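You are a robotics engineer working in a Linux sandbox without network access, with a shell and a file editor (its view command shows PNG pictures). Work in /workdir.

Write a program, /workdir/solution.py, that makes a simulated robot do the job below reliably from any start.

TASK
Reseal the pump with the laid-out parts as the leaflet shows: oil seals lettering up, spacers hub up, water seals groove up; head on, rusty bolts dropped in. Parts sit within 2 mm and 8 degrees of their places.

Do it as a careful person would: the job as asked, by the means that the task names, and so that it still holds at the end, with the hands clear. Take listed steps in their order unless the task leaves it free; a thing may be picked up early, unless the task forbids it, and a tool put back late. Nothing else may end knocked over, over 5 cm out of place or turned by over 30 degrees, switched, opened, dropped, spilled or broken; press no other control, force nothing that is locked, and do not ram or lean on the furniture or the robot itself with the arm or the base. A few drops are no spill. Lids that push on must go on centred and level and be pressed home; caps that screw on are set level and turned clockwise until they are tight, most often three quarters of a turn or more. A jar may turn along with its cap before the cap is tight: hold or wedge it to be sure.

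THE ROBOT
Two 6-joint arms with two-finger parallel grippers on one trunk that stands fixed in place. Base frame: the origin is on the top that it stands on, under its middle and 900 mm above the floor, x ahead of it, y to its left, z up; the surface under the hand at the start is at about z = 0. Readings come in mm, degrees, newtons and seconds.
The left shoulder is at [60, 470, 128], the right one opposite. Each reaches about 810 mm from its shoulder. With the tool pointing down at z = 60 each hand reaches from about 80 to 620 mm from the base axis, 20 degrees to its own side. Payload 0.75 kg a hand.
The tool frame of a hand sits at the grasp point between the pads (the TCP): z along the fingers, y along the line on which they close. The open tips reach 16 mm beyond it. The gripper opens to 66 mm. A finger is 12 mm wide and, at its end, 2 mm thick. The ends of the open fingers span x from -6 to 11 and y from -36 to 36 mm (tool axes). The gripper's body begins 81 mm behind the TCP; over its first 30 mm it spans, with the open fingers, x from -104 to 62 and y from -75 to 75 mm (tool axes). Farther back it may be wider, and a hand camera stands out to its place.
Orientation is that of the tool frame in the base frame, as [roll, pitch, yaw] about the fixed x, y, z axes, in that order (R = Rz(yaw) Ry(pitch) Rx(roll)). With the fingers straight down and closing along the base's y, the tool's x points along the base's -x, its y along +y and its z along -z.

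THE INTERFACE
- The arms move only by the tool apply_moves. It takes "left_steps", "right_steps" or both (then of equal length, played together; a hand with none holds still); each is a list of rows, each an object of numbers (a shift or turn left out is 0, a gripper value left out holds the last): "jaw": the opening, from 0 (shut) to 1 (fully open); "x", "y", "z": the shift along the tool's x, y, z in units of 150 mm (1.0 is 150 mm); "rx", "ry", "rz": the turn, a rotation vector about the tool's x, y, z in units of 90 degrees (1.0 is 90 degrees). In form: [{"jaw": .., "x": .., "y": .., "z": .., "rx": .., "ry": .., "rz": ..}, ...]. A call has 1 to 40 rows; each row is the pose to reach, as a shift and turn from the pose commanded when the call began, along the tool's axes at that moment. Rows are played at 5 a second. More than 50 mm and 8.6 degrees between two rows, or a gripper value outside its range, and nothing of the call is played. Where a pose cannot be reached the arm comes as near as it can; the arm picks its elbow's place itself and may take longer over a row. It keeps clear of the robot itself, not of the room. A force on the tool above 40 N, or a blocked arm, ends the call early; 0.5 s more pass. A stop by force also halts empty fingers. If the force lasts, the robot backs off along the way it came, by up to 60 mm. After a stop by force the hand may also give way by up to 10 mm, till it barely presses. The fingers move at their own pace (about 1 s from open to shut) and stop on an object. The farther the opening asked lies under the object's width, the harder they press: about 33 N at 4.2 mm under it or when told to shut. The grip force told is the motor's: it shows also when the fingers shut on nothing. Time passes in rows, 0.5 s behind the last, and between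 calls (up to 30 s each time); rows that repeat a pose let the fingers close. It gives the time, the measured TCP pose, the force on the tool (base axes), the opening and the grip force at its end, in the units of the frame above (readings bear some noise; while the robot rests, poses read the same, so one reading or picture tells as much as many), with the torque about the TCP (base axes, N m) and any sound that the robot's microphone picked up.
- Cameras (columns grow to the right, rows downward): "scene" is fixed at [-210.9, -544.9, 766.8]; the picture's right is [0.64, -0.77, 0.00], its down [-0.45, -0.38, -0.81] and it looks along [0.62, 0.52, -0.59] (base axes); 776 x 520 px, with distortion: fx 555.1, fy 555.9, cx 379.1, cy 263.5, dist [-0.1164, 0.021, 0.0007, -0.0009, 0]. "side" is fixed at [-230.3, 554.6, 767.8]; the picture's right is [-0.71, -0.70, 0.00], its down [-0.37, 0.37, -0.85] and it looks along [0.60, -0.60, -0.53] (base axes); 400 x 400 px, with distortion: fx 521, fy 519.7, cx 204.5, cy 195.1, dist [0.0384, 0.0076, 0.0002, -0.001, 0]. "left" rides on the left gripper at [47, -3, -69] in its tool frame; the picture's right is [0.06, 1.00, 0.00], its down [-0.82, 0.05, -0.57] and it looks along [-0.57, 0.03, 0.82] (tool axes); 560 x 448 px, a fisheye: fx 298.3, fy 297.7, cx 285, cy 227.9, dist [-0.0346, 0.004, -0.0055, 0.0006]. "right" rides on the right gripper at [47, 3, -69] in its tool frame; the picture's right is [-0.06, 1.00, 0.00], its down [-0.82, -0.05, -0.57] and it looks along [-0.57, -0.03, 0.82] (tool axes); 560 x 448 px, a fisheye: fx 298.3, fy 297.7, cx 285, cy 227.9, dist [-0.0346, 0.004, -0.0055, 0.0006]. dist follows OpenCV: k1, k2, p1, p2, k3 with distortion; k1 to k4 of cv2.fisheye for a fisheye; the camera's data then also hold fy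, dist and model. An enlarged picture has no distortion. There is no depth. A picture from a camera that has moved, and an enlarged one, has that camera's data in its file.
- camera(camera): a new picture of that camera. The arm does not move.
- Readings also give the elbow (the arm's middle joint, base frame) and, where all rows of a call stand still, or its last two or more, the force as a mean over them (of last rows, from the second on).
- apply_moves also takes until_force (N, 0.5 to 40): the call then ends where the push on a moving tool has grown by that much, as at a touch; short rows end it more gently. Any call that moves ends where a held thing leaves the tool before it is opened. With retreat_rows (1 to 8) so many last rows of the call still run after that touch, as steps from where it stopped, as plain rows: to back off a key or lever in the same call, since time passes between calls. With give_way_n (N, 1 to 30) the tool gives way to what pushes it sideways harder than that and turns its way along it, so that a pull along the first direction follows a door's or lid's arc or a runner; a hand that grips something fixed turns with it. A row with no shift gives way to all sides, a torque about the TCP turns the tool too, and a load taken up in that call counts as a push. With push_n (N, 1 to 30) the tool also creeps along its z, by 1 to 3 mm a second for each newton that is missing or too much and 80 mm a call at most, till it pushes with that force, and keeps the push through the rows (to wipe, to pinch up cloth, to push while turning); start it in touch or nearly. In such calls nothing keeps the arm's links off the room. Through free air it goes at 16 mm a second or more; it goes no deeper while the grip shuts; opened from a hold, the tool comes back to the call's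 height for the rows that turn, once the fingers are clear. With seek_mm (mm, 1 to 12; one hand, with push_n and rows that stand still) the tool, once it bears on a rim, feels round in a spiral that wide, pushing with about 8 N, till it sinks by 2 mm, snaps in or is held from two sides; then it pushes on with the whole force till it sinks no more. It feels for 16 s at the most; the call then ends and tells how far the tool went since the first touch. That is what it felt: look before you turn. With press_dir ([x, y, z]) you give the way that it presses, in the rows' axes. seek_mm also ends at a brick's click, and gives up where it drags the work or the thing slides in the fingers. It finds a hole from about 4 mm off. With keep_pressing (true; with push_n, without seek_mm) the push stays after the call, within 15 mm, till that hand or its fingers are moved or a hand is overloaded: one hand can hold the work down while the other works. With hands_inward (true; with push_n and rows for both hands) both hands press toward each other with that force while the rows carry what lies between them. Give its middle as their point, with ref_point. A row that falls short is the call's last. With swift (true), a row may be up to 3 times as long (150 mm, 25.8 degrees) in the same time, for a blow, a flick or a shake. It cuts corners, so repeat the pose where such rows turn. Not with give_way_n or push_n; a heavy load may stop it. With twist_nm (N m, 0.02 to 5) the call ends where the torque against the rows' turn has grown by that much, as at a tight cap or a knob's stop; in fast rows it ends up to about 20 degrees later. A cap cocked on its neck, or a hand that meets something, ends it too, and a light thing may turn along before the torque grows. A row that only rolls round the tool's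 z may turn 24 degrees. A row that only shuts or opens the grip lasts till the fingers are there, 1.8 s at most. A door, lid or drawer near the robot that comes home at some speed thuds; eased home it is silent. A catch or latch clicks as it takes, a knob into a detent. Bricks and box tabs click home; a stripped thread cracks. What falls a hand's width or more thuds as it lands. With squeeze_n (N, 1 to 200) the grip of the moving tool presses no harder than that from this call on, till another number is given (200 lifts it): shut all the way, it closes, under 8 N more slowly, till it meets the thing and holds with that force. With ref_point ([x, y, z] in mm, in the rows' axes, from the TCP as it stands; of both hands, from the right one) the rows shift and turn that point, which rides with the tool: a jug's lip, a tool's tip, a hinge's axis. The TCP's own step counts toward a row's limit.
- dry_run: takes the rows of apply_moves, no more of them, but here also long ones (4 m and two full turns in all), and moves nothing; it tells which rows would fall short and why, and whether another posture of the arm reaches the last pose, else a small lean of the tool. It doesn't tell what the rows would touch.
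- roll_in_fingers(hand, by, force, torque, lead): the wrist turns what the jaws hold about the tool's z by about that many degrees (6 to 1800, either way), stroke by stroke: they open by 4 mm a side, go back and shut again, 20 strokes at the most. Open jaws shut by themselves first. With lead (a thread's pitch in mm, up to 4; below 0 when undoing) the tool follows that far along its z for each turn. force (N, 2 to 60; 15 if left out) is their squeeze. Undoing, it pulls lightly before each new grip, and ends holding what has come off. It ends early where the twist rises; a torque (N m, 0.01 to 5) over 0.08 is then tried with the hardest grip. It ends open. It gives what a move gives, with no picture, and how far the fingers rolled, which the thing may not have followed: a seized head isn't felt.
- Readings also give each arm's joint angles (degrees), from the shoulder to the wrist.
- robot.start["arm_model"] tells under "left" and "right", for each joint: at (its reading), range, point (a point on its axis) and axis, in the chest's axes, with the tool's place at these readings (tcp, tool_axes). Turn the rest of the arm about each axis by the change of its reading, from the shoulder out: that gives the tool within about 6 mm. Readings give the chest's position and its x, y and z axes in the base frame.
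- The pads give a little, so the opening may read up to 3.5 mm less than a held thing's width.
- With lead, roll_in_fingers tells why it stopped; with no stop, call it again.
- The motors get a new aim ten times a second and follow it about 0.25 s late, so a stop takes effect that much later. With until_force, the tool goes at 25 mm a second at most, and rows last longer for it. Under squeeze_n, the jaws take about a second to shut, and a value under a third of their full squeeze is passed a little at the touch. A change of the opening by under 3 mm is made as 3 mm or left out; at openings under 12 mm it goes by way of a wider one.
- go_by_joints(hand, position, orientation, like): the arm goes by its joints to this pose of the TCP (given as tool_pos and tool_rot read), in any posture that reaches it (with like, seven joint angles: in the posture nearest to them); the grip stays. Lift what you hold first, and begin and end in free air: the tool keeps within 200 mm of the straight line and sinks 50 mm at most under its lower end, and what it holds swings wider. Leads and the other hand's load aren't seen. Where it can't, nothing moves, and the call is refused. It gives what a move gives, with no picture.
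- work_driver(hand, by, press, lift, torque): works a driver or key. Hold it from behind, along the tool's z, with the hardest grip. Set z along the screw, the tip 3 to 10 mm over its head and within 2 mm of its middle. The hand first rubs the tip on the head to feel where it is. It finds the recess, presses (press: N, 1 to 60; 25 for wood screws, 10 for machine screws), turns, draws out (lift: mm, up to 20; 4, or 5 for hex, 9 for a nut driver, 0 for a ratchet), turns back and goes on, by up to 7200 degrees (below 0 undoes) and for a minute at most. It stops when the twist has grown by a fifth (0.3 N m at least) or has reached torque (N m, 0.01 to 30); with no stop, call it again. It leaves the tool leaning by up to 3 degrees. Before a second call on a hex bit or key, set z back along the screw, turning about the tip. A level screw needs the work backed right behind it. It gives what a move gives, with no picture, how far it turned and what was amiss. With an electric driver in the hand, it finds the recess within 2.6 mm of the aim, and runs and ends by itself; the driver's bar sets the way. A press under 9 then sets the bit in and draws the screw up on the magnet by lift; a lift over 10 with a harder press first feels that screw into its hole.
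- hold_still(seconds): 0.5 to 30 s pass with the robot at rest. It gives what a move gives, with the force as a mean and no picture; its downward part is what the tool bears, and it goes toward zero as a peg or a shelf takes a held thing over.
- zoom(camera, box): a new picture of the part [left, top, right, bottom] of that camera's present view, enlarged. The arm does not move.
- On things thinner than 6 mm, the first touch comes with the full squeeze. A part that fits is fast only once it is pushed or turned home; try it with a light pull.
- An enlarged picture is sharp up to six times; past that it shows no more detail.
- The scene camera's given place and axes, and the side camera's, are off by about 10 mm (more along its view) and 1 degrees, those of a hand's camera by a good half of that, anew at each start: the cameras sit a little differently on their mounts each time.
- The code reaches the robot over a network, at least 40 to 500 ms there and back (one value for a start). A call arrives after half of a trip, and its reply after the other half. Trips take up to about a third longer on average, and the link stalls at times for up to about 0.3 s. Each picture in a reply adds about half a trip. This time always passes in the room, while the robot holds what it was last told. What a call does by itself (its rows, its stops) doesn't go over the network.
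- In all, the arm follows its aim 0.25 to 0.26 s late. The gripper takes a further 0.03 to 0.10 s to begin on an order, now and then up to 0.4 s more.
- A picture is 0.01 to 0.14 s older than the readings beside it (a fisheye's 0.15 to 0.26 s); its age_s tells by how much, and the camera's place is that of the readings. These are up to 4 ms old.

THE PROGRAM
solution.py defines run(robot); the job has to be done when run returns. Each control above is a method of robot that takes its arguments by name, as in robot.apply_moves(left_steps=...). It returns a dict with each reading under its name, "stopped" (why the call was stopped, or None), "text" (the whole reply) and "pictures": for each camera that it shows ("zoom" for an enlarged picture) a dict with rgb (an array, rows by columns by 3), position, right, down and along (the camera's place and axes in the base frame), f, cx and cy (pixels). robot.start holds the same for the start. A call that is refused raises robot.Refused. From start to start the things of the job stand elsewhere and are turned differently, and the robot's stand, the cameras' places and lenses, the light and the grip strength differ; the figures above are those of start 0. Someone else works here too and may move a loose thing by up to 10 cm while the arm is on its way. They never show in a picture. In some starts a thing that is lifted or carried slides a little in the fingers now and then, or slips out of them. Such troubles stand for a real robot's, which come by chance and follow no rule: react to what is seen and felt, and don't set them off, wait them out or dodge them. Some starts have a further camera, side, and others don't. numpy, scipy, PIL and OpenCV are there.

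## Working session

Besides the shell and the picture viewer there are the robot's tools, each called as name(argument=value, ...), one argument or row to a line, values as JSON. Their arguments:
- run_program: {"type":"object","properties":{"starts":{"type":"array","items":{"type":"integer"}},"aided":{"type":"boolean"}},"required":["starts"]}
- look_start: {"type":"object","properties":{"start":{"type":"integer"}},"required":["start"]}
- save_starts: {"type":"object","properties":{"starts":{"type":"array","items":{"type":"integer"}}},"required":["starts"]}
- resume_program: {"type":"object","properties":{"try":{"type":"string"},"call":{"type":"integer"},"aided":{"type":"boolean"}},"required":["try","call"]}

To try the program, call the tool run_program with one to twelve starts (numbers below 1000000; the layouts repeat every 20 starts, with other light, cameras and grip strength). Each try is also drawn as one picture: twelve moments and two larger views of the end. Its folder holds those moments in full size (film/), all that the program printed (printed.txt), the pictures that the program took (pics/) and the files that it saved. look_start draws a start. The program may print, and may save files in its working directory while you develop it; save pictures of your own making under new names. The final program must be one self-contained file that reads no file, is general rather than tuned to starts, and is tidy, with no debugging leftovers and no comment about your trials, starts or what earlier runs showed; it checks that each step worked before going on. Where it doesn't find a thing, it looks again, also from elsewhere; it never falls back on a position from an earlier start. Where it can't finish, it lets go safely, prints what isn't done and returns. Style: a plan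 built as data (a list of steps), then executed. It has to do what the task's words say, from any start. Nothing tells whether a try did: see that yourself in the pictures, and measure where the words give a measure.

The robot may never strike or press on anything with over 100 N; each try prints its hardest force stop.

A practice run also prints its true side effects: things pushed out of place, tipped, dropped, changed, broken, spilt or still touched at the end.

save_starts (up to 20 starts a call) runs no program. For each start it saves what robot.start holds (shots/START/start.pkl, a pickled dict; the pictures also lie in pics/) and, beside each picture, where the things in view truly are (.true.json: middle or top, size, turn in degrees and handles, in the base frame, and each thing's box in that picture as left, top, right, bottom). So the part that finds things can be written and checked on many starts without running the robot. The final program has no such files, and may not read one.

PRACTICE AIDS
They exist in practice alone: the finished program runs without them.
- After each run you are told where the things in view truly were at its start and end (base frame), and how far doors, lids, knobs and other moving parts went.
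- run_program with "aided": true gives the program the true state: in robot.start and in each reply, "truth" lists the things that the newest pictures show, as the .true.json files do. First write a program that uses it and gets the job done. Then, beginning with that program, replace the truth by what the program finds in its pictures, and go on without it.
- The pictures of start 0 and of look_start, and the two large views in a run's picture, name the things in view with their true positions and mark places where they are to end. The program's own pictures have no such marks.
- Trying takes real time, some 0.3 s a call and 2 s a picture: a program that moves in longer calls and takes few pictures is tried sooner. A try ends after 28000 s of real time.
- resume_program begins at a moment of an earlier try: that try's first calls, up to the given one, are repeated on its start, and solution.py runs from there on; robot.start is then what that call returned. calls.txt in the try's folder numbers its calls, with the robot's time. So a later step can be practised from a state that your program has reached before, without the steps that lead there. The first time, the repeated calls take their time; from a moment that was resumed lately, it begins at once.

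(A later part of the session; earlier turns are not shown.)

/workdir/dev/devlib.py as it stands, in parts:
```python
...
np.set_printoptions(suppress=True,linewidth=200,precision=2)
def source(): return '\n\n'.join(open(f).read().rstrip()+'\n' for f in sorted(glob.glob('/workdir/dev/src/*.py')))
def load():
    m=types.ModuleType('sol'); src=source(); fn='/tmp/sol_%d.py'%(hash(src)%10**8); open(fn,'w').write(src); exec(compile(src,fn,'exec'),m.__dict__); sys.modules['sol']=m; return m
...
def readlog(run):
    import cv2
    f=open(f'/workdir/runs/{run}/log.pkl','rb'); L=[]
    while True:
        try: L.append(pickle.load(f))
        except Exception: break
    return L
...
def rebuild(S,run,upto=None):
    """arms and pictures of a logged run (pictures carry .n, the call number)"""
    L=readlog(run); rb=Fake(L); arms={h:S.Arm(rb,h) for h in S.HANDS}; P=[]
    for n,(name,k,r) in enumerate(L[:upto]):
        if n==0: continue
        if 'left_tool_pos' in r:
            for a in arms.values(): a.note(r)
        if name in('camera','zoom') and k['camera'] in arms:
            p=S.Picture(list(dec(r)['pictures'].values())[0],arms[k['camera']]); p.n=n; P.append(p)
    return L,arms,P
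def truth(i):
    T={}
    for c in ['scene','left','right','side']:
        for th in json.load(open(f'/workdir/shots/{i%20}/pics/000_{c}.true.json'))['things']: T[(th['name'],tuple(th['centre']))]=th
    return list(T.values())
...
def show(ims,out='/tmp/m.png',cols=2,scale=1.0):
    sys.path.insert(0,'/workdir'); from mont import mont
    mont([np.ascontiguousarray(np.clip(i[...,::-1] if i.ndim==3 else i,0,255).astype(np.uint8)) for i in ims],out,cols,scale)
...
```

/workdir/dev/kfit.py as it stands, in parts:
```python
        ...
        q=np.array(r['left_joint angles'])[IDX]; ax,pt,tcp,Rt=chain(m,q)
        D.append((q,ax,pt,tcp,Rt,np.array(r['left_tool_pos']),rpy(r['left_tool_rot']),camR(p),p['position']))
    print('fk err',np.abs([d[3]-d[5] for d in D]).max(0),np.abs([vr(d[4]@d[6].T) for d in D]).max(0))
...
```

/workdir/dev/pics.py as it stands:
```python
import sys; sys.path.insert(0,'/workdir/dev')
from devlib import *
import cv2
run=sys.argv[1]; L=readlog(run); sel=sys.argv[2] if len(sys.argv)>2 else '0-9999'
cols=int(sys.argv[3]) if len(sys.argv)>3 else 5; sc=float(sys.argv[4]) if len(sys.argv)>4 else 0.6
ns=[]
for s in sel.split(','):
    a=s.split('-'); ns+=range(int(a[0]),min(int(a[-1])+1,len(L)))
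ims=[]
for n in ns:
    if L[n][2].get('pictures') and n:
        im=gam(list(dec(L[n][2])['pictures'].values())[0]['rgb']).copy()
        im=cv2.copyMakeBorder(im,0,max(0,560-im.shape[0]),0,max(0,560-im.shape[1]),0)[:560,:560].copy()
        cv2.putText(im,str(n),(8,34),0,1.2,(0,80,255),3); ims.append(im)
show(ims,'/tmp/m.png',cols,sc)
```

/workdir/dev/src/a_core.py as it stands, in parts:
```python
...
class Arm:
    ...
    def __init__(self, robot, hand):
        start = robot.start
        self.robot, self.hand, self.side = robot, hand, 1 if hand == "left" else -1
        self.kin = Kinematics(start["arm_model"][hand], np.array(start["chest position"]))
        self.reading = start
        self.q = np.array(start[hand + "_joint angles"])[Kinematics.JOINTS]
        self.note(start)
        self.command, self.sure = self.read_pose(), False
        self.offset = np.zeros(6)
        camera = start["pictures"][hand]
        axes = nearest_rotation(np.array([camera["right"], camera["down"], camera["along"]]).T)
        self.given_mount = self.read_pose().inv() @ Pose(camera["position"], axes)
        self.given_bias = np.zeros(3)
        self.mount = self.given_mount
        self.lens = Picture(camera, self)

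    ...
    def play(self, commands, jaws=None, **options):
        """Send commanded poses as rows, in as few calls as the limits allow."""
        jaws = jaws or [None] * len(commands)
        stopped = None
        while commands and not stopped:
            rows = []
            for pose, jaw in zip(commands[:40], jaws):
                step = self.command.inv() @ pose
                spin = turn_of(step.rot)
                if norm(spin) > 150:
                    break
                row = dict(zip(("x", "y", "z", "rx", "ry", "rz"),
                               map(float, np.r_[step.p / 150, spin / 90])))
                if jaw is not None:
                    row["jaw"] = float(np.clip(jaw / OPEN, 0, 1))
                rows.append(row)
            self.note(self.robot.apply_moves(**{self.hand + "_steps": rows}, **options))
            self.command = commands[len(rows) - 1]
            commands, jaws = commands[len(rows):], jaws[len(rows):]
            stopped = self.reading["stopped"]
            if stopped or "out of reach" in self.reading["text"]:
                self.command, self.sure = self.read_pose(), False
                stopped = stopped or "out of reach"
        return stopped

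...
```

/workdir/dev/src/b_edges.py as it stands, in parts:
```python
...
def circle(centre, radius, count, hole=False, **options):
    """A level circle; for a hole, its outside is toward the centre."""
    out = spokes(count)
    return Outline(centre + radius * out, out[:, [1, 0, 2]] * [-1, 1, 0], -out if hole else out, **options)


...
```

View /tmp/m.png

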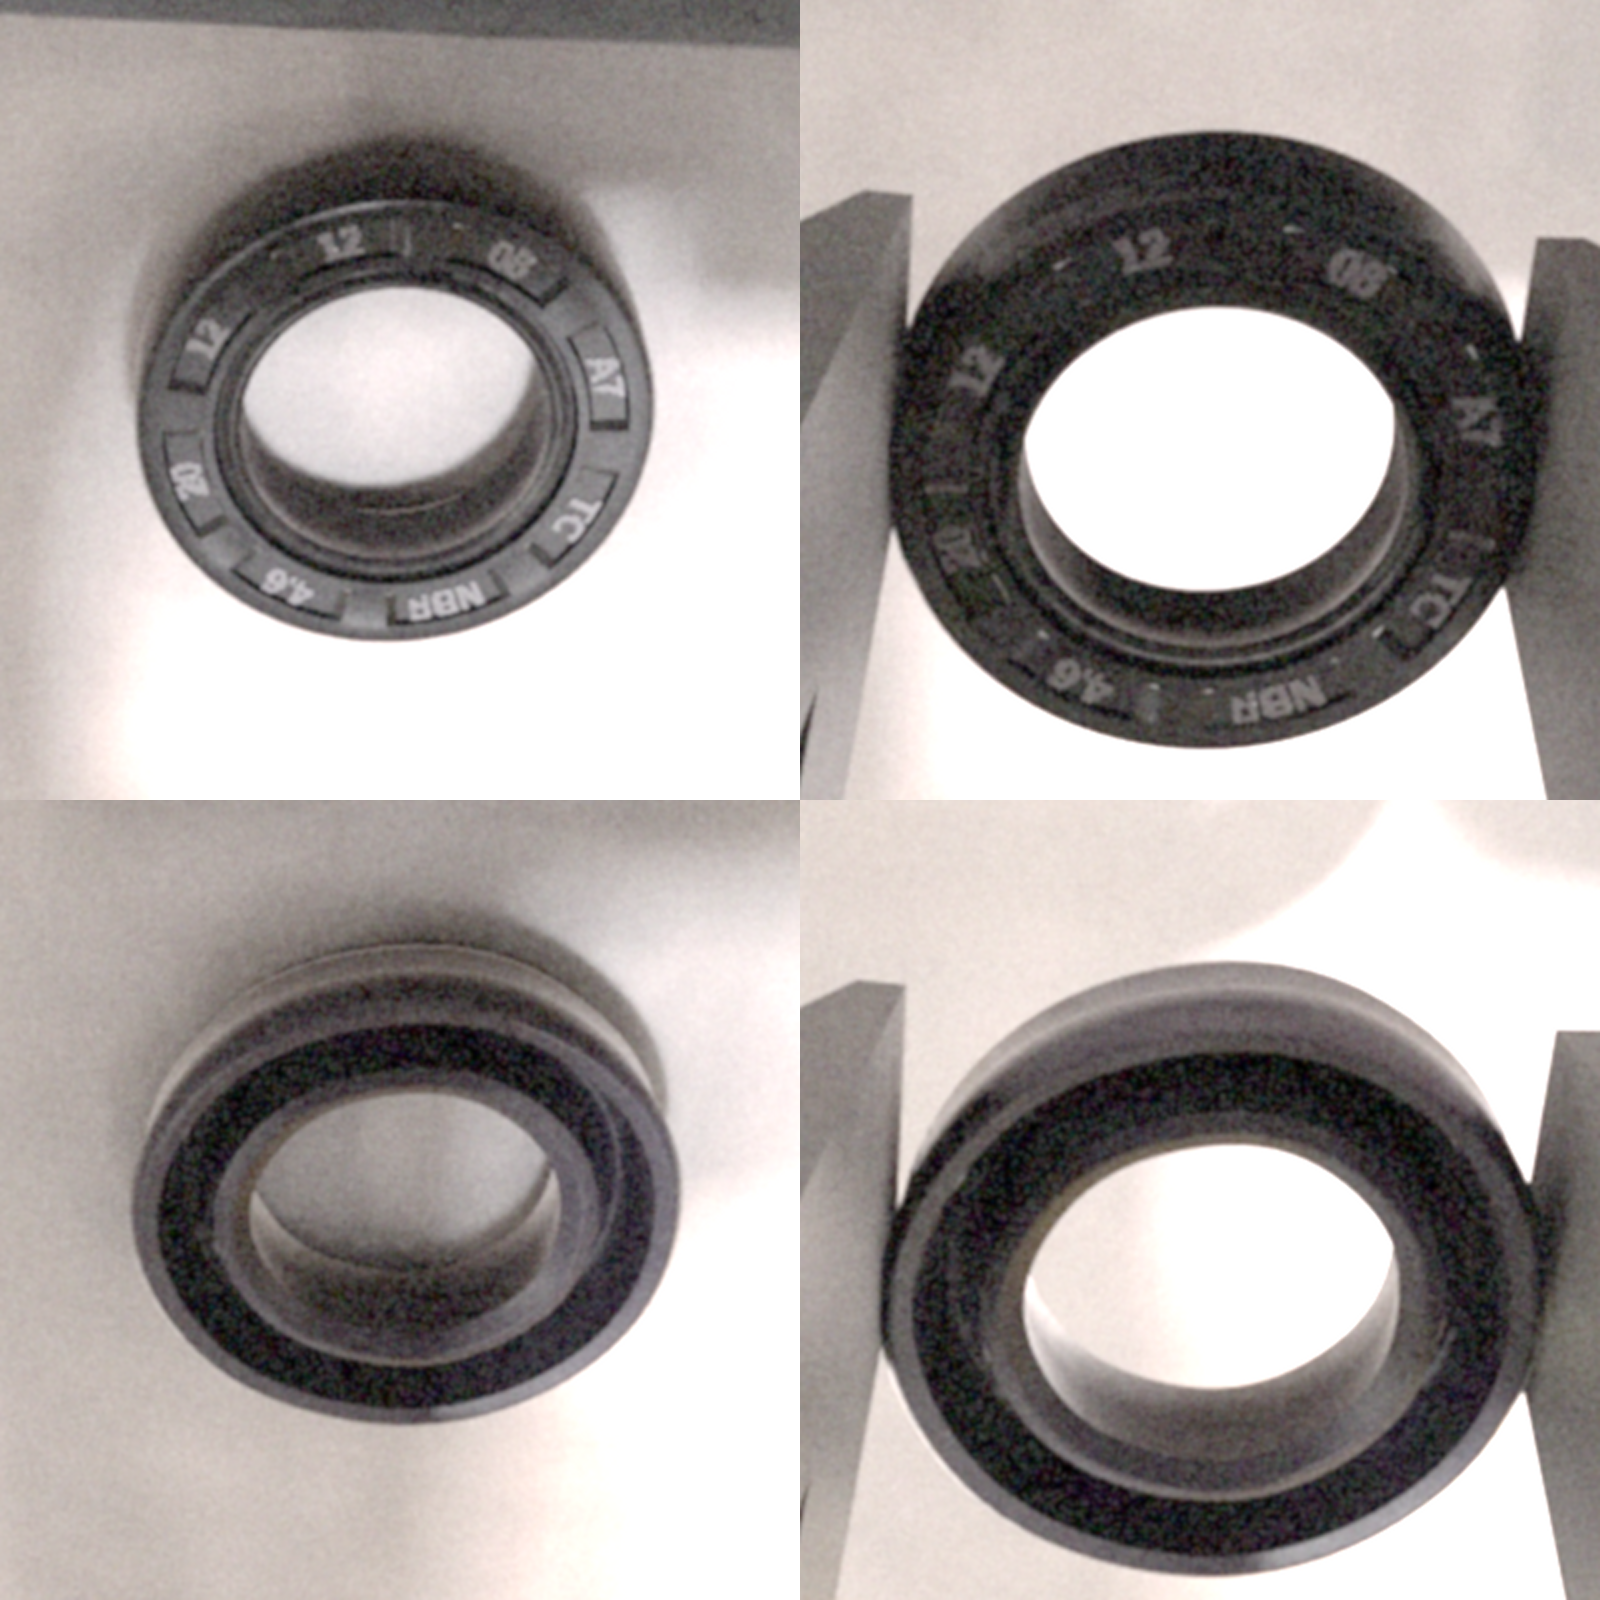

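```bash
cd /workdir; cat > /tmp/v.py <<'E'
import sys; sys.path.insert(0,'/workdir/dev')
from devlib import *
L=readlog('012_start0')
for n in list(range(15,36))+list(range(88,101))+list(range(162,181)):
    name,k,r=L[n]
    if name=='apply_moves': print(n,len(k['left_steps']),r['left_tool_pos'],r['left_tool_rot'],r['left_ft_force'],r['left_wrist_torque'],r['left_gripper_width'],r['stopped'], r['text'][-80:].replace('\n','|') if 'sound' in r['text'] else '')
E
python /tmp/v.py; for r in 008_start0 009_start0 010_start0; do echo $r; ls runs/$r; (cat runs/$r/out.txt 2>/dev/null || cat runs/$r/printed.txt) | cut -c1-160| head -50; done
```

```text
15 12 [395.0, 162.9, 122.5] [177.6, -34.6, 90.4] [2.5, -3.3, 3.6] [0.19, 0.21, 0.14] 19.4 None 
17 4 [394.6, 163.4, 124.0] [177.6, -34.8, 90.5] [-7.9, 10.4, -3.3] [0.11, -0.04, 0.0] 19.4 None 
18 4 [394.6, 163.2, 124.1] [177.7, -34.8, 90.4] [-3.1, 4.0, -1.9] [0.06, -0.1, -0.04] 19.4 None 
19 4 [394.2, 163.2, 124.2] [177.9, -34.8, 90.3] [2.3, -2.8, -0.5] [0.34, 0.1, 0.11] 19.4 None 
20 19 [394.8, 173.5, 113.0] [178.6, -13.1, 88.4] [8.8, -9.9, 4.8] [0.35, 0.19, 0.05] 19.4 None 
22 5 [395.4, 172.5, 134.4] [178.6, -12.9, 88.5] [1.2, -1.3, -6.1] [-0.19, -0.32, -0.02] 19.4 None 
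24 8 [394.3, 162.7, 122.8] [177.9, -34.7, 90.4] [2.8, -2.8, 3.7] [0.19, 0.26, 0.14] 19.4 None 
26 18 [394.4, 173.1, 112.9] [178.3, -13.3, 88.1] [7.7, -9.9, 4.5] [0.34, 0.23, 0.08] 19.4 None 
28 5 [395.6, 172.9, 134.0] [178.6, -13.1, 88.3] [1.2, -1.1, -6.7] [-0.17, -0.31, -0.06] 19.4 None 
30 8 [392.9, 164.8, 123.2] [177.6, -33.8, 90.5] [1.5, -1.4, 4.5] [0.16, 0.28, 0.15] 19.4 None 
32 4 [393.6, 163.8, 122.6] [177.6, -33.4, 90.3] [3.2, -4.8, 0.5] [0.3, 0.06, 0.14] 19.4 None 
33 18 [394.5, 173.4, 113.4] [178.3, -11.9, 88.1] [10.9, -10.9, 5.2] [0.31, 0.19, 0.06] 19.4 None 
35 5 [393.7, 174.0, 134.5] [178.6, -12.1, 88.4] [1.4, -0.6, -6.5] [-0.18, -0.32, -0.06] 19.4 None 
88 11 [394.2, 162.4, 126.8] [176.1, -25.2, 89.8] [0.7, -2.4, 4.0] [0.17, 0.26, 0.12] 17.7 None 
90 18 [393.0, 173.1, 113.9] [176.8, -3.6, 87.6] [12.9, -11.3, -0.3] [0.29, 0.16, 0.0] 17.7 None 
92 6 [392.8, 174.7, 138.3] [176.8, -3.6, 87.5] [1.3, -1.4, -7.8] [-0.27, -0.2, -0.01] 17.7 None 
94 8 [394.0, 163.8, 125.2] [176.7, -25.6, 89.5] [-7.7, 7.8, -0.1] [0.07, 0.21, 0.05] 17.7 None 
96 4 [395.6, 162.1, 124.3] [176.3, -25.2, 89.5] [5.3, -5.8, 1.3] [0.22, 0.07, 0.05] 17.7 None 
97 4 [394.6, 162.2, 124.2] [176.6, -25.1, 89.4] [2.5, -3.9, 0.2] [0.3, 0.07, 0.07] 17.7 None 
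98 16 [393.4, 173.4, 113.0] [177.0, -3.8, 87.2] [11.5, -12.5, 0.0] [0.32, 0.17, 0.02] 17.7 None 
100 6 [392.4, 175.1, 138.9] [176.8, -3.8, 87.7] [0.7, -1.5, -7.9] [-0.27, -0.18, 0.0] 17.7 None 
162 9 [396.3, 170.5, 121.4] [174.0, -20.7, 88.7] [2.5, -4.1, 3.5] [0.05, 0.03, 0.02] 19.9 None 
164 4 [395.5, 167.8, 119.9] [174.4, -19.6, 88.6] [7.4, -10.0, 1.9] [0.32, 0.08, 0.11] 19.9 None 
165 4 [393.7, 168.5, 120.2] [174.9, -19.8, 88.6] [-0.2, -1.7, -0.7] [0.2, 0.02, 0.08] 19.9 None 
166 16 [392.1, 177.4, 110.6] [174.1, 1.5, 86.9] [7.8, -7.4, 3.4] [0.34, 0.21, -0.02] 20.6 None 
168 5 [393.4, 177.9, 134.0] [174.1, 1.3, 87.4] [0.8, -1.1, -7.3] [-0.29, -0.19, -0.02] 20.6 None 
170 8 [395.1, 169.0, 125.7] [176.1, -21.2, 89.0] [0.5, -2.3, 4.8] [0.18, 0.27, 0.11] 20.6 None 
172 20 [394.3, 178.6, 111.2] [176.5, 0.3, 86.9] [9.2, -8.3, 5.0] [0.29, 0.21, -0.04] 20.6 None 
174 5 [393.3, 179.2, 134.4] [176.9, 0.2, 87.3] [0.5, -0.1, -7.7] [-0.14, -0.32, -0.05] 20.6 None 
176 9 [392.8, 168.4, 125.1] [176.6, -26.7, 89.6] [2.0, -1.5, 5.5] [0.23, 0.29, 0.11] 20.6 None 
178 4 [393.6, 167.6, 122.8] [176.4, -26.4, 89.6] [7.4, -9.2, 0.6] [0.31, 0.12, 0.08] 20.6 None 
179 16 [393.8, 177.2, 108.7] [177.2, -5.4, 87.5] [10.3, -10.9, 1.6] [0.29, 0.15, 0.05] 20.6 None 
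008_start0
cal.pkl
calls.txt
film
film.png
log.pkl
out.txt
pics
printed.txt
solution.py
[1] ===== oil seal
[3] ring [355.23  94.92  -0.46   1.26   0.07] 0.84 0.62 [0.08 0.3  0.48 0.68 0.79]
[4] above [ 0.48 -0.29  9.14]
[5] down [-0.4   0.42  0.68] [2.7, -2.5, 5.2]
[7] gripped [-0.6   0.73  0.19] 18.9 32.9
[9] in hand [ 1.41  0.64 17.32  0.43  0.48] 0.54 [0.22 0.05 0.34 0.65 0.65] jaw 18.9
[11] plunger [390.27 177.31  95.74] 0.6183399003952885 [0.04 0.14 0.27]
[12]   err [ 0.42 -1.89 -0.63] lead [ 0.54  0.75  0.1  -0.43 -0.25  0.4 ]
[13]   err [1.1  0.63 0.86] lead [ 0.45  0.53  0.13 -0.07 -0.52  0.39]
[14]   err [1.12 0.73 1.64] lead [ 0.47  0.43  0.13 -0.46 -0.48  0.42]
[15]   err [1.22 0.73 1.74]
[17] at 92.7375944644843 [-0.74 -1.28  1.67] [4.7, -4.6, 12.4] lead [ 0.25  0.8   0.22 -0.52  0.06  0.34]
[19] at 81.2 [ 0.08 -1.45 10.5 ] [-0.9, -0.2, 20.1] lead [ 0.24  1.66  0.66 -0.39 -0.53  0.12]
[23] ===== oil seal
[25] ring [440.75  81.21  -0.79   1.21  -0.38] 0.76 0.48 [0.11 0.31 0.52 0.69 0.91]
[26] above [-3.04 -0.13  8.54]
[27] down [ 0.18  0.25 -0.34] [3.7, -4.6, 7.6]
[29] gripped [-1.94 -0.49 -0.38] 19.6 8.6
[31] in hand [ 2.33  0.7  16.56  1.05 -0.53] 0.55 [0.18 0.06 0.3  0.53 0.63] jaw 19.4
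[33] plunger [390.2  207.19 102.74] 0.7261215674236489 [0.04 0.13 0.26]
[34]   err [-1.2  -0.92 -0.03] lead [ 0.55  0.35  0.58 -0.32 -0.35  0.46]
[35]   err [0.99 0.38 0.68] lead [0.43 0.34 0.44 0.05 0.04 0.44]
[36]   err [0.85 0.15 2.85] lead [ 0.49  0.09  0.39 -0.35 -0.45  0.49]
[37]   err [0.95 0.34 2.85]
[39] at 99.74321274992353 [ 0.06 -1.35  0.  ] [3.3, -2.7, 6.1] lead [ 0.32  0.38  0.53 -0.55 -0.15  0.41]
[41] at 81.2 [ 0.06 -2.46  7.15] [1.6, -1.3, 14.4] lead [ 0.12  1.33  0.56 -0.39 -0.2   0.07]
[45] ===== spacer
[47] ring [439.36  25.14  -1.56  -0.94   0.42] 0.79 0.69 [0.04 0.14 0.24 0.33 0.35]
[48] above [ 1.23 -0.6   9.9 ]
[49] down [ 0.89 -0.81  1.59] [8.8, -10.0, 0.1]
[51] gripped [ 0.88 -0.93  1.7 ] 24.5 33.5
[53] in hand [ 3.84  0.64 17.08 -0.79  0.26] 0.64 [0.09 0.03 0.15 0.26 0.28] jaw 24.5
[54] STOPPED stopped in row 8 (left hand): the held thing left the tool; the commanded pose is now the measured one
[55] plunger [390.29 177.36  95.72] 0.6110442483050812 [0.04 0.1  0.28]
[56]   err [-0.36 -1.42  0.74] lead [-0.04 -0.78  0.27 -0.1  -0.21  0.04]
[57]   err [-1.4  0.1  0.9] lead [ 0.02 -0.78  0.24  0.17 -0.07  0.13]
[58]   err [-1.09  0.1   0.8 ] lead [-0.   -0.74  0.2   0.3   0.28  0.  ]
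[59]   err [-0.86 -0.08  0.79]
[61] at 92.71511684602268 [1.25 0.19 3.9 ] [2.1, -0.3, 10.7] lead [ 0.24  0.82  0.64  0.18 -0.37 -0.06]
[63] at 85.8 [ 1.19 -0.68  8.28] [-1.1, 1.3, 19.1] lead [-0.16  1.06  1.13  0.   -0.98 -0.04]
[67] ===== water seal
[69] ring [491.44  48.83   0.09  -1.01   0.05] 0.69 0.44 [0.08 0.34 0.57 0.61 0.66]
[70] above [-5.43  3.63  5.88]
[71] down [-3.99  3.23 -0.91] [-5.0, 4.0, 1.8]
[73] gripped [-4.21  1.33 -1.37] 12.1 33.2
[75] in hand [ 1.42 -0.01 14.51 -0.38  2.75] 0.22 [0.31 0.1  0.48 0.82 0.91] jaw 12.1
[77] plunger [389.79 177.91  95.68] 0.4959347343819152 [0.06 0.15 0.27]
[78]   err [-0.04 -0.96 -1.35] lead [ 0.29  0.61  0.45  0.12 -0.46 -0.13]
[79]   err [ 0.09 -1.07 -0.85] lead [ 0.28  0.53  0.48  0.27 -0.64 -0.02]
[80]   err [ 0.3  -1.11 -0.24] lead [ 0.23  0.48  0.43  0.35 -0.59 -0.1 ]
009_start0
calls.txt
film
film.png
log.pkl
out.txt
pics
printed.txt
solution.py
[1] time: 2.3
left_tool_pos: [389.7, 209.7, 158.0]
left_tool_rot: [-178.6, -1.1, 90.4]
left_ft_force: [11.7, -8.4, 1.7]
left_wrist_torque: [0.16, 0.18, 0.02]
left_gripper_width: 66.0
left_gripper_force: 0.1
left_joint angles: [38.3, 14.0, 0.0, 85.1, -0.1, 82.7, -51.3]
left_elbow: [161.9, 388.9, 405.0]
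right_tool_pos: [312.3, -163.5, 245.3]
right_tool_rot: [-179.3, -0.6, -179.7]
right_ft_force: [-1.4, -0.3, -2.4]
right_wrist_torque: [0.25, -0.06, 0.03]
right_gripper_width: 66.0
right_gripper_force: 0.2
right_joint angles: [50.5, 8.2, 0.0, 76.4, 0.0, 96.4, 50.2]
right_elbow: [125.0, -392.1, 416.9]
chest position: [0.0, -0.2, 128.0]
chest axes: [[1.0, 0.0, 0.0], [0.0, 1.0, 0.0], [0.0, 0.0, 1.0]]
[1] lead [-0.05 -1.53 -0.16 -0.02 -0.09 -0.46]
[2] left hand would fall short: row 1 (row 1: the arm is stretched; short by 412.0 mm and 0.0 degrees; no clear posture reaches the last pose from here)
[3] cmd [2. 2. 2. 2. 2. 2.] lead [ 0.22 -0.09  0.04  0.17 -0.14  0.15] q [1.78 2.09 1.96 1.83 2.14 1.85]
[4] cmd [0. 0. 0. 0. 0. 0.] lead [-0.13 -1.22 -1.06  0.   -0.28 -0.36] q [ 0.13  1.22  1.06 -0.    0.28  0.36]
[5] cmd [-2. -2. -2. -2. -2. -2.] lead [-0.12 -1.33 -0.92 -0.03 -0.23 -0.09] q [-1.88 -0.67 -1.08 -1.97 -1.77 -1.91]
[6] cmd [0. 0. 0. 0. 0. 0.] lead [ 0.44  0.07 -0.36  0.14  0.32  0.42] q [-0.44 -0.07  0.36 -0.14 -0.32 -0.42]
[7] hold 1 [ 0.41  0.02 -0.39  0.16  0.25  0.49]
[8] hold 3 [ 0.37 -0.   -0.56  0.18  0.3   0.44]
[9] cmd [0.1  0.28 0.2  0.02 0.08 0.04] lead [ 0.18 -0.22 -0.29  0.22  0.03 -0.01] q [-0.08  0.5   0.49 -0.2   0.05  0.05]
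[10] cmd [0.2  0.56 0.4  0.05 0.16 0.08] lead [ 0.21 -0.11 -0.12  0.2   0.09 -0.04] q [-0.01  0.67  0.52 -0.15  0.07  0.12]
[11] cmd [0.3  0.84 0.6  0.07 0.24 0.12] lead [ 0.22 -0.43 -0.05  0.06 -0.12  0.22] q [ 0.08  1.27  0.65  0.01  0.36 -0.1 ]
[12] cmd [0.4  1.12 0.8  0.1  0.32 0.16] lead [ 0.12 -0.45  0.09  0.04 -0.03 -0.05] q [0.28 1.57 0.71 0.05 0.35 0.21]
[13] cmd [0.5  1.4  1.   0.12 0.4  0.2 ] lead [ 0.11 -0.33  0.04  0.11  0.04 -0.12] q [0.39 1.73 0.96 0.01 0.36 0.32]
[14] cmd [0.4  1.12 0.8  0.1  0.32 0.16] lead [ 0.04 -0.67 -0.18  0.03 -0.05 -0.14] q [0.36 1.79 0.98 0.07 0.37 0.3 ]
[15] cmd [0.3  0.84 0.6  0.07 0.24 0.12] lead [-0.07 -0.98 -0.35 -0.07 -0.06 -0.07] q [0.37 1.82 0.95 0.14 0.3  0.19]
[16] cmd [0.2  0.56 0.4  0.05 0.16 0.08] lead [-0.18 -1.21 -0.63  0.01  0.19 -0.13] q [ 0.38  1.77  1.03  0.03 -0.03  0.21]
[17] cmd [0.1  0.28 0.2  0.02 0.08 0.04] lead [-0.19 -1.49 -0.67 -0.02  0.09  0.03] q [ 0.29  1.77  0.87  0.04 -0.01  0.01]
[18] cmd [0. 0. 0. 0. 0. 0.] lead [-0.21 -1.74 -0.76  0.02 -0.06  0.06] q [ 0.21  1.74  0.76 -0.02  0.06 -0.06]
[19] cmd [-0.1  -0.28 -0.2  -0.02 -0.08 -0.04] lead [-0.14 -1.73 -0.75  0.01 -0.14  0.1 ] q [ 0.04  1.45  0.55 -0.04  0.06 -0.14]
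[20] cmd [-0.2  -0.56 -0.4  -0.05 -0.16 -0.08] lead [-0.08 -1.75 -0.78 -0.   -0.15  0.02] q [-0.12  1.19  0.38 -0.05 -0.01 -0.1 ]
[21] cmd [-0.3  -0.84 -0.6  -0.07 -0.24 -0.12] lead [-0.19 -1.83 -0.78 -0.07 -0.21  0.08] q [-0.11  0.99  0.18  0.   -0.03 -0.2 ]
[22] cmd [-0.4  -1.12 -0.8  -0.1  -0.32 -0.16] lead [-0.16 -1.9  -0.48 -0.04 -0.28  0.07] q [-0.24  0.78 -0.32 -0.05 -0.04 -0.23]
[23] cmd [-0.5  -1.4  -1.   -0.12 -0.4  -0.2 ] lead [-0.05 -1.8  -0.61 -0.09 -0.03  0.04] q [-0.45  0.4  -0.39 -0.03 -0.37 -0.24]
[24] cmd [-0.5  -1.4  -1.   -0.02 -0.4  -0.2 ] lead [-0.04 -1.71 -0.66 -0.01  0.07  0.06] q [-0.46  0.31 -0.34 -0.01 -0.47 -0.26]
[25] cmd [-0.5  -1.4  -1.    0.08 -0.4  -0.2 ] lead [-0.03 -1.72 -0.59  0.09  0.01  0.07] q [-0.47  0.32 -0.41 -0.01 -0.41 -0.27]
[26] cmd [-0.5  -1.4  -1.    0.18 -0.4  -0.2 ] lead [-0.06 -1.66 -0.62  0.25  0.06  0.03] q [-0.44  0.26 -0.38 -0.07 -0.46 -0.23]
[27] cmd [-0.5  -1.4  -1.    0.28 -0.4  -0.2 ] lead [-0.02 -1.67 -0.5   0.27  0.01 -0.02] q [-0.48  0.27 -0.5   0.01 -0.41 -0.18]
[28] cmd [-0.5  -1.4  -1.    0.38 -0.4  -0.2 ] lead [-0.05 -1.64 -0.48  0.44  0.03 -0.06] q [-0.45  0.24 -0.52 -0.06 -0.43 -0.14]
[29] cmd [-0.5  -1.4  -1.    0.48 -0.4  -0.2 ] lead [-0.02 -1.62 -0.42  0.17 -0.01  0.01] q [-0.48  0.22 -0.58  0.31 -0.39 -0.21]
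[30] cmd [-0.5  -1.4  -1.    0.58 -0.4  -0.2 ] lead [-0.05 -1.56 -0.43  0.33  0.02 -0.03] q [-0.45  0.16 -0.57  0.25 -0.42 -0.17]
[31] cmd [-0.5  -1.4  -1.    0.38 -0.4  -0.2 ] lead [-0.07 -1.54 -0.34  0.14 -0.09 -0.05] q [-0.43  0.14 -0.66  0.24 -0.31 -0.15]
010_start0
D.pkl
calls.txt
film
film.png
log.pkl
out.txt
pics
printed.txt
solution.py
```

```bash
cd /workdir; cat > /tmp/v.py <<'E'
import sys; sys.path.insert(0,'/workdir/dev')
from devlib import *
import cv2
ims=[]
col={'oil':(0,0,0),'water':(0,0,200),'spacer':(200,160,0),'bolt':(200,0,0),'head':(0,150,0),'pump':(120,120,120)}
names=set()
for i in range(20):
    im=np.full((420,380,3),245,np.uint8); f=lambda p:(int((380-p[1])*0.5),int((760-p[0])*0.6))
    f=lambda p:(int((400-p[1])*0.5),int((720-p[0])*0.5+60))
    cv2.circle(im,f((60,470)),295,(200,200,255),1); cv2.circle(im,f((60,-470)),295,(200,255,200),1)
    for th in truth(i):
        names.add(th['name']); c=next((v for k,v in col.items() if k in th['name']),(0,170,200)); p=np.array(th['centre']); s=th.get('size',[10,10,10]); a=np.radians(th.get('turn',th.get('yaw',0)) or 0)
        R=np.array([[np.cos(a),-np.sin(a)],[np.sin(a),np.cos(a)]])
        pts=[f(p[:2]+R@np.array([sx*s[0]/2,sy*s[1]/2])) for sx,sy in((1,1),(1,-1),(-1,-1),(-1,1))]
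        cv2.polylines(im,[np.int32(pts)],True,c,1)
    cv2.putText(im,str(i),(5,25),0,0.8,(0,0,0),2); ims.append(im)
show(ims,cols=5); print(names); print(truth(0)[0])
print(pickle.load(open('shots/0/start.pkl','rb'))['arm_model']['left']['range'])
E
python /tmp/v.py
```

```text
{'large o-ring', 'middle pump plunger', 'clean brass spacer', 'torn carton flap', 'rusty bolt', 'brass pump head', 'scuffed brass spacer', 'oil seal', 'water seal', 'right pump plunger'}
{'name': 'oil seal', 'centre': [211.0, -197.0, 2.0], 'size': [20.0, 20.0, 5.0], 'yaw': 63.0, 'tilt': 0, 'foot_top_z': [0.0, 5.0], 'box': [301, 288, 311, 296]}
[[-175.0, 175.0], [-104.0, 70.0], [0.0, 0.0], [2.0, 178.0], [-175.0, 175.0], [-105.0, 126.0], [-175.0, 175.0]]
```

View /tmp/m.png

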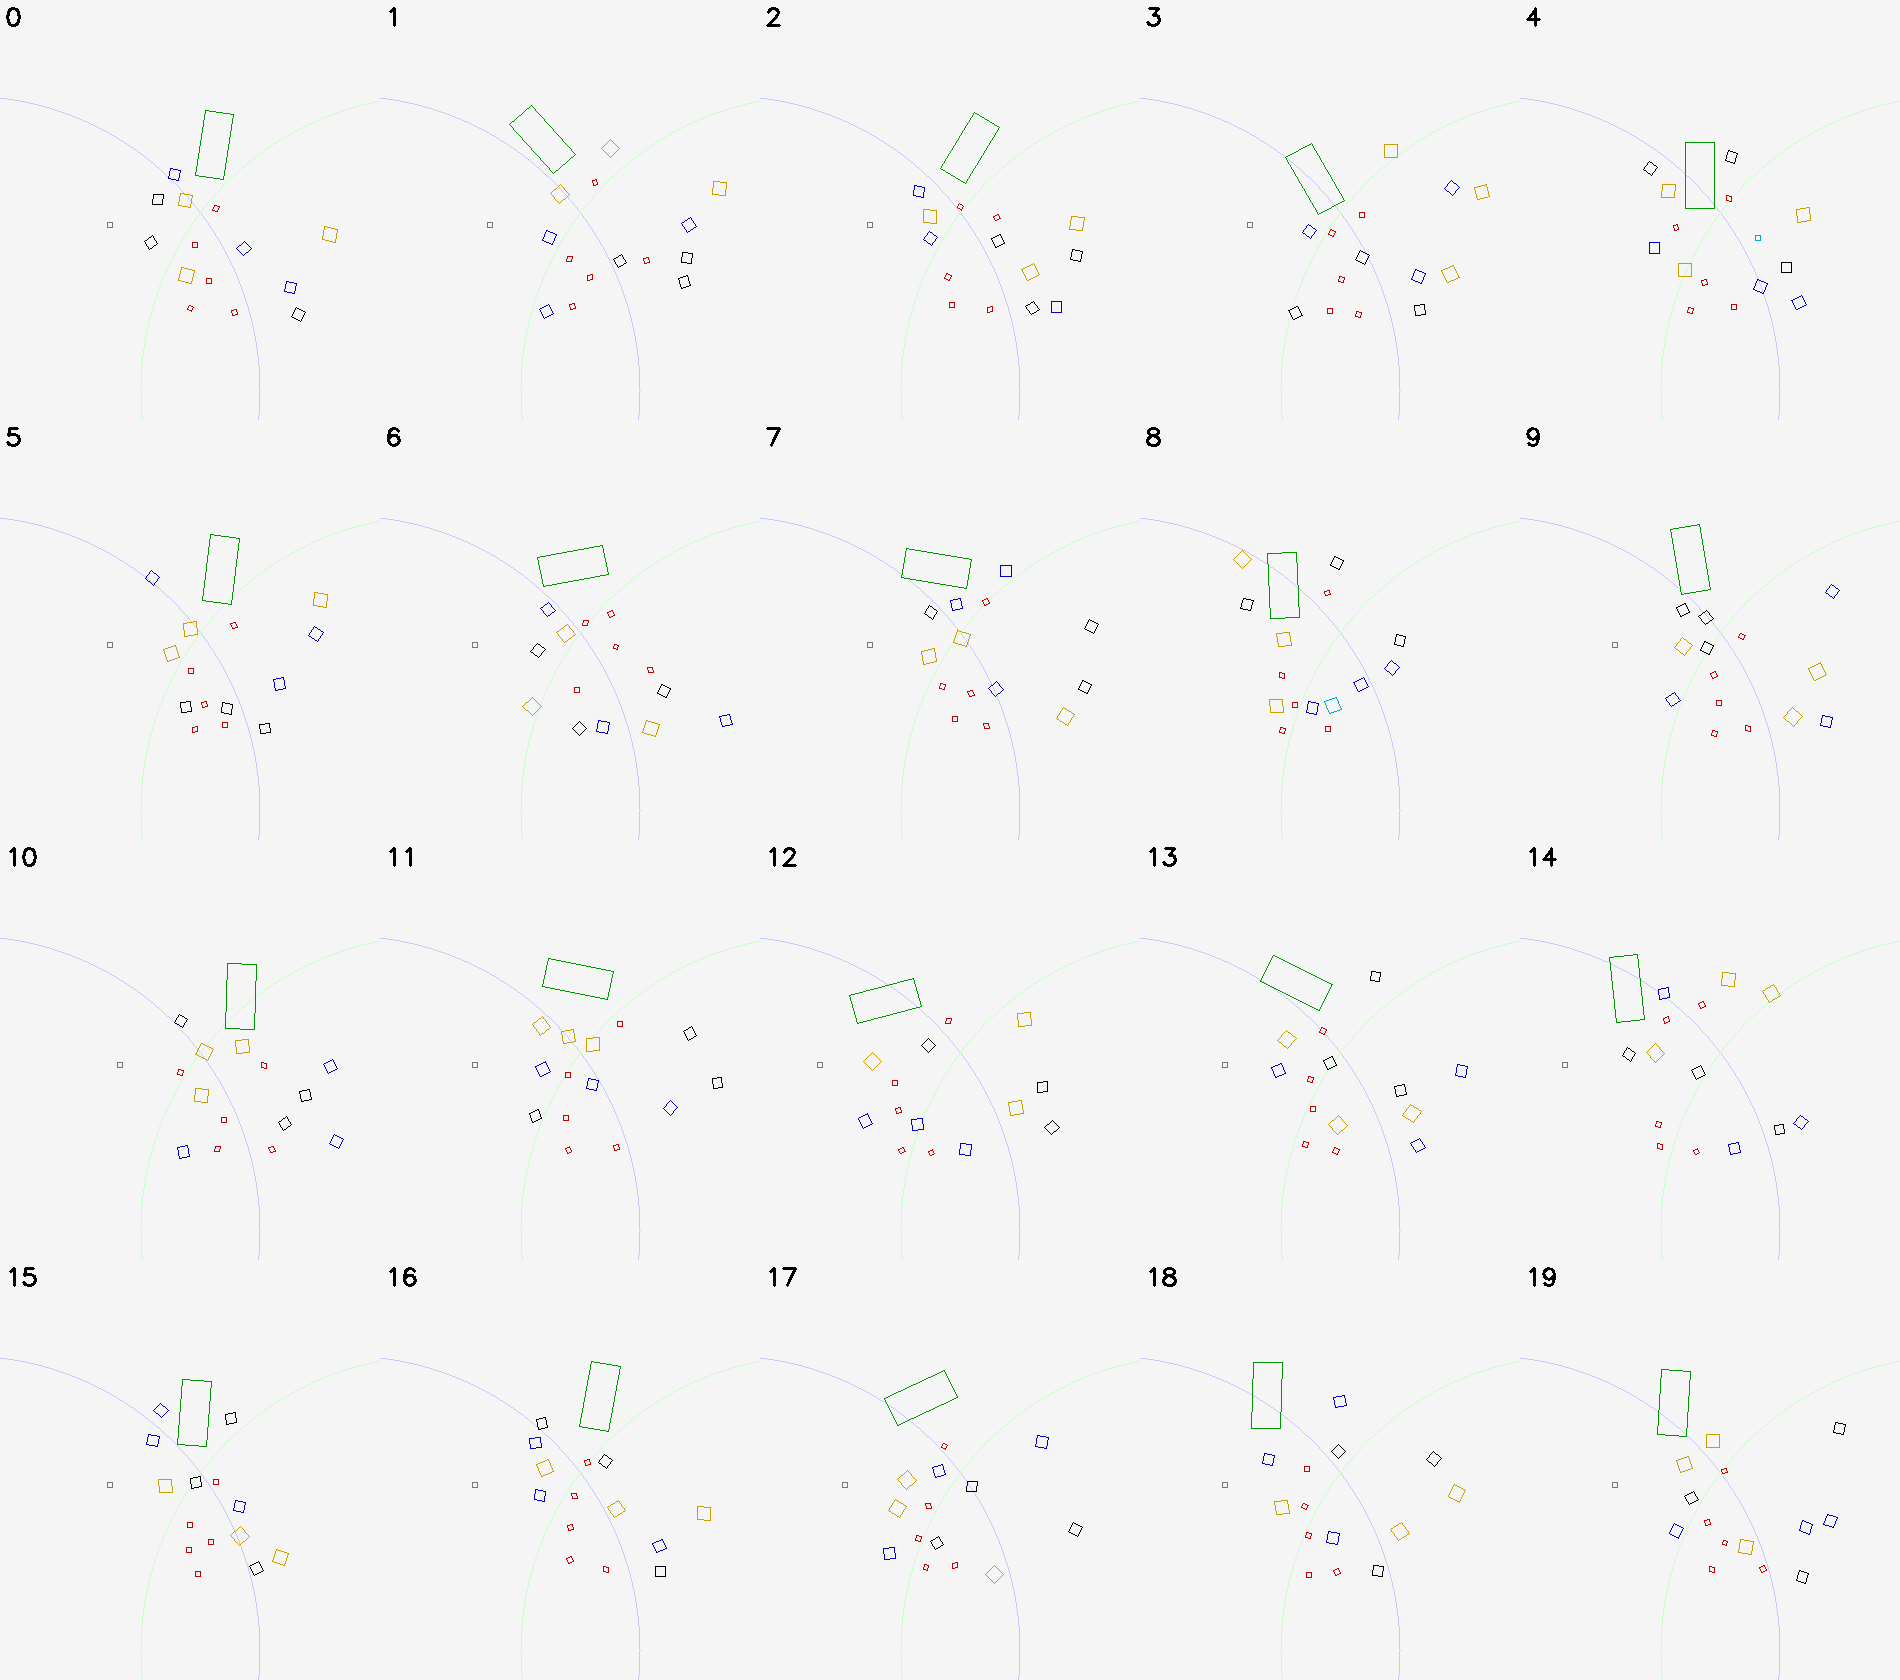

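View /workdir/shots/8/pics/000_scene.png

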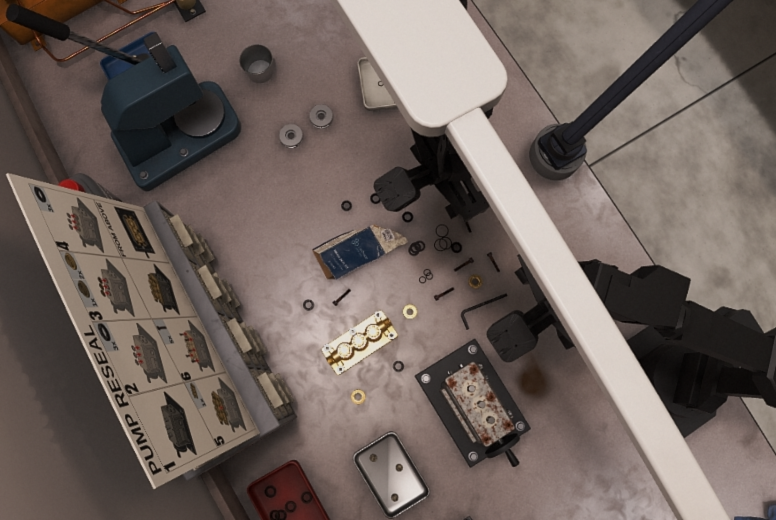

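```bash
cd /workdir; python dev/pics.py 007_start0 15,17,19,26,28,13 3 1.0; python - <<'E'
import sys; sys.path.insert(0,'/workdir/dev')
from devlib import *
for i in range(20):
    h=[t for t in truth(i) if 'head' in t['name']][0]; d=np.array(h['centre'][:2])-(60,470); e=np.array(h['centre'][:2])-(60,-470)
    f=lambda d:(h['yaw']-np.degrees(np.arctan2(d[1],d[0]))+90)%180-90
    print(i,h['centre'],h['yaw'],'L dist %.0f angle of long axis to radial %.0f'%(np.hypot(*d),f(d)),' R %.0f %.0f'%(np.hypot(*e),f(e)))
print([t for t in truth(0) if 'bolt' in t['name']][:2])
E
```

```text
0 [550.0, -29.0, 24.0] -9.0 L dist 699 angle of long axis to radial 37  R 659 -51
1 [561.0, 75.0, 24.0] 42.0 L dist 638 angle of long axis to radial 80  R 740 -5
2 [544.0, -20.0, 24.0] -31.0 L dist 689 angle of long axis to radial 14  R 661 -74
3 [482.0, 50.0, 24.0] 30.0 L dist 595 angle of long axis to radial 75  R 670 -21
4 [490.0, 40.0, 24.0] 0.0 L dist 608 angle of long axis to radial 45  R 667 -50
5 [541.0, -42.0, 24.0] 173.0 L dist 702 angle of long axis to radial 40  R 644 -49
6 [548.0, 14.0, 24.0] -80.0 L dist 668 angle of long axis to radial -37  R 687 55
7 [543.0, 47.0, 24.0] 80.0 L dist 642 angle of long axis to radial -59  R 708 33
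8 [509.0, 113.0, 24.0] 2.0 L dist 574 angle of long axis to radial 40  R 736 -50
9 [561.0, 59.0, 24.0] -170.0 L dist 648 angle of long axis to radial 49  R 729 -37
10 [527.0, -82.0, 24.0] -2.0 L dist 723 angle of long axis to radial 48  R 607 -42
11 [562.0, 4.0, 24.0] 79.0 L dist 685 angle of long axis to radial -58  R 690 36
12 [518.0, 149.0, 24.0] 105.0 L dist 559 angle of long axis to radial -40  R 770 51
13 [554.0, 87.0, 24.0] 64.0 L dist 625 angle of long axis to radial -78  R 745 16
14 [543.0, 186.0, 24.0] -174.0 L dist 560 angle of long axis to radial 36  R 815 -48
15 [534.0, 11.0, 24.0] -4.0 L dist 660 angle of long axis to radial 40  R 675 -49
16 [567.0, -40.0, 24.0] 170.0 L dist 719 angle of long axis to radial 35  R 665 -50
17 [564.0, 78.0, 24.0] 115.0 L dist 638 angle of long axis to radial -27  R 745 68
18 [569.0, 146.0, 24.0] -1.0 L dist 603 angle of long axis to radial 31  R 799 -51
19 [554.0, 92.0, 24.0] -4.0 L dist 622 angle of long axis to radial 33  R 748 -53
[{'name': 'rusty bolt', 'centre': [423.0, -32.0, 4.0], 'size': [10.0, 10.0, 40.0], 'yaw': -19.0, 'tilt': 87, 'foot_top_z': [-2.0, 10.0], 'box': [176, 273, 187, 288]}, {'name': 'rusty bolt', 'centre': [350.0, 10.0, 4.0], 'size': [10.0, 10.0, 40.0], 'yaw': 0.0, 'tilt': 87, 'foot_top_z': [-2.0, 10.0], 'box': [184, 300, 199, 313]}]
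```

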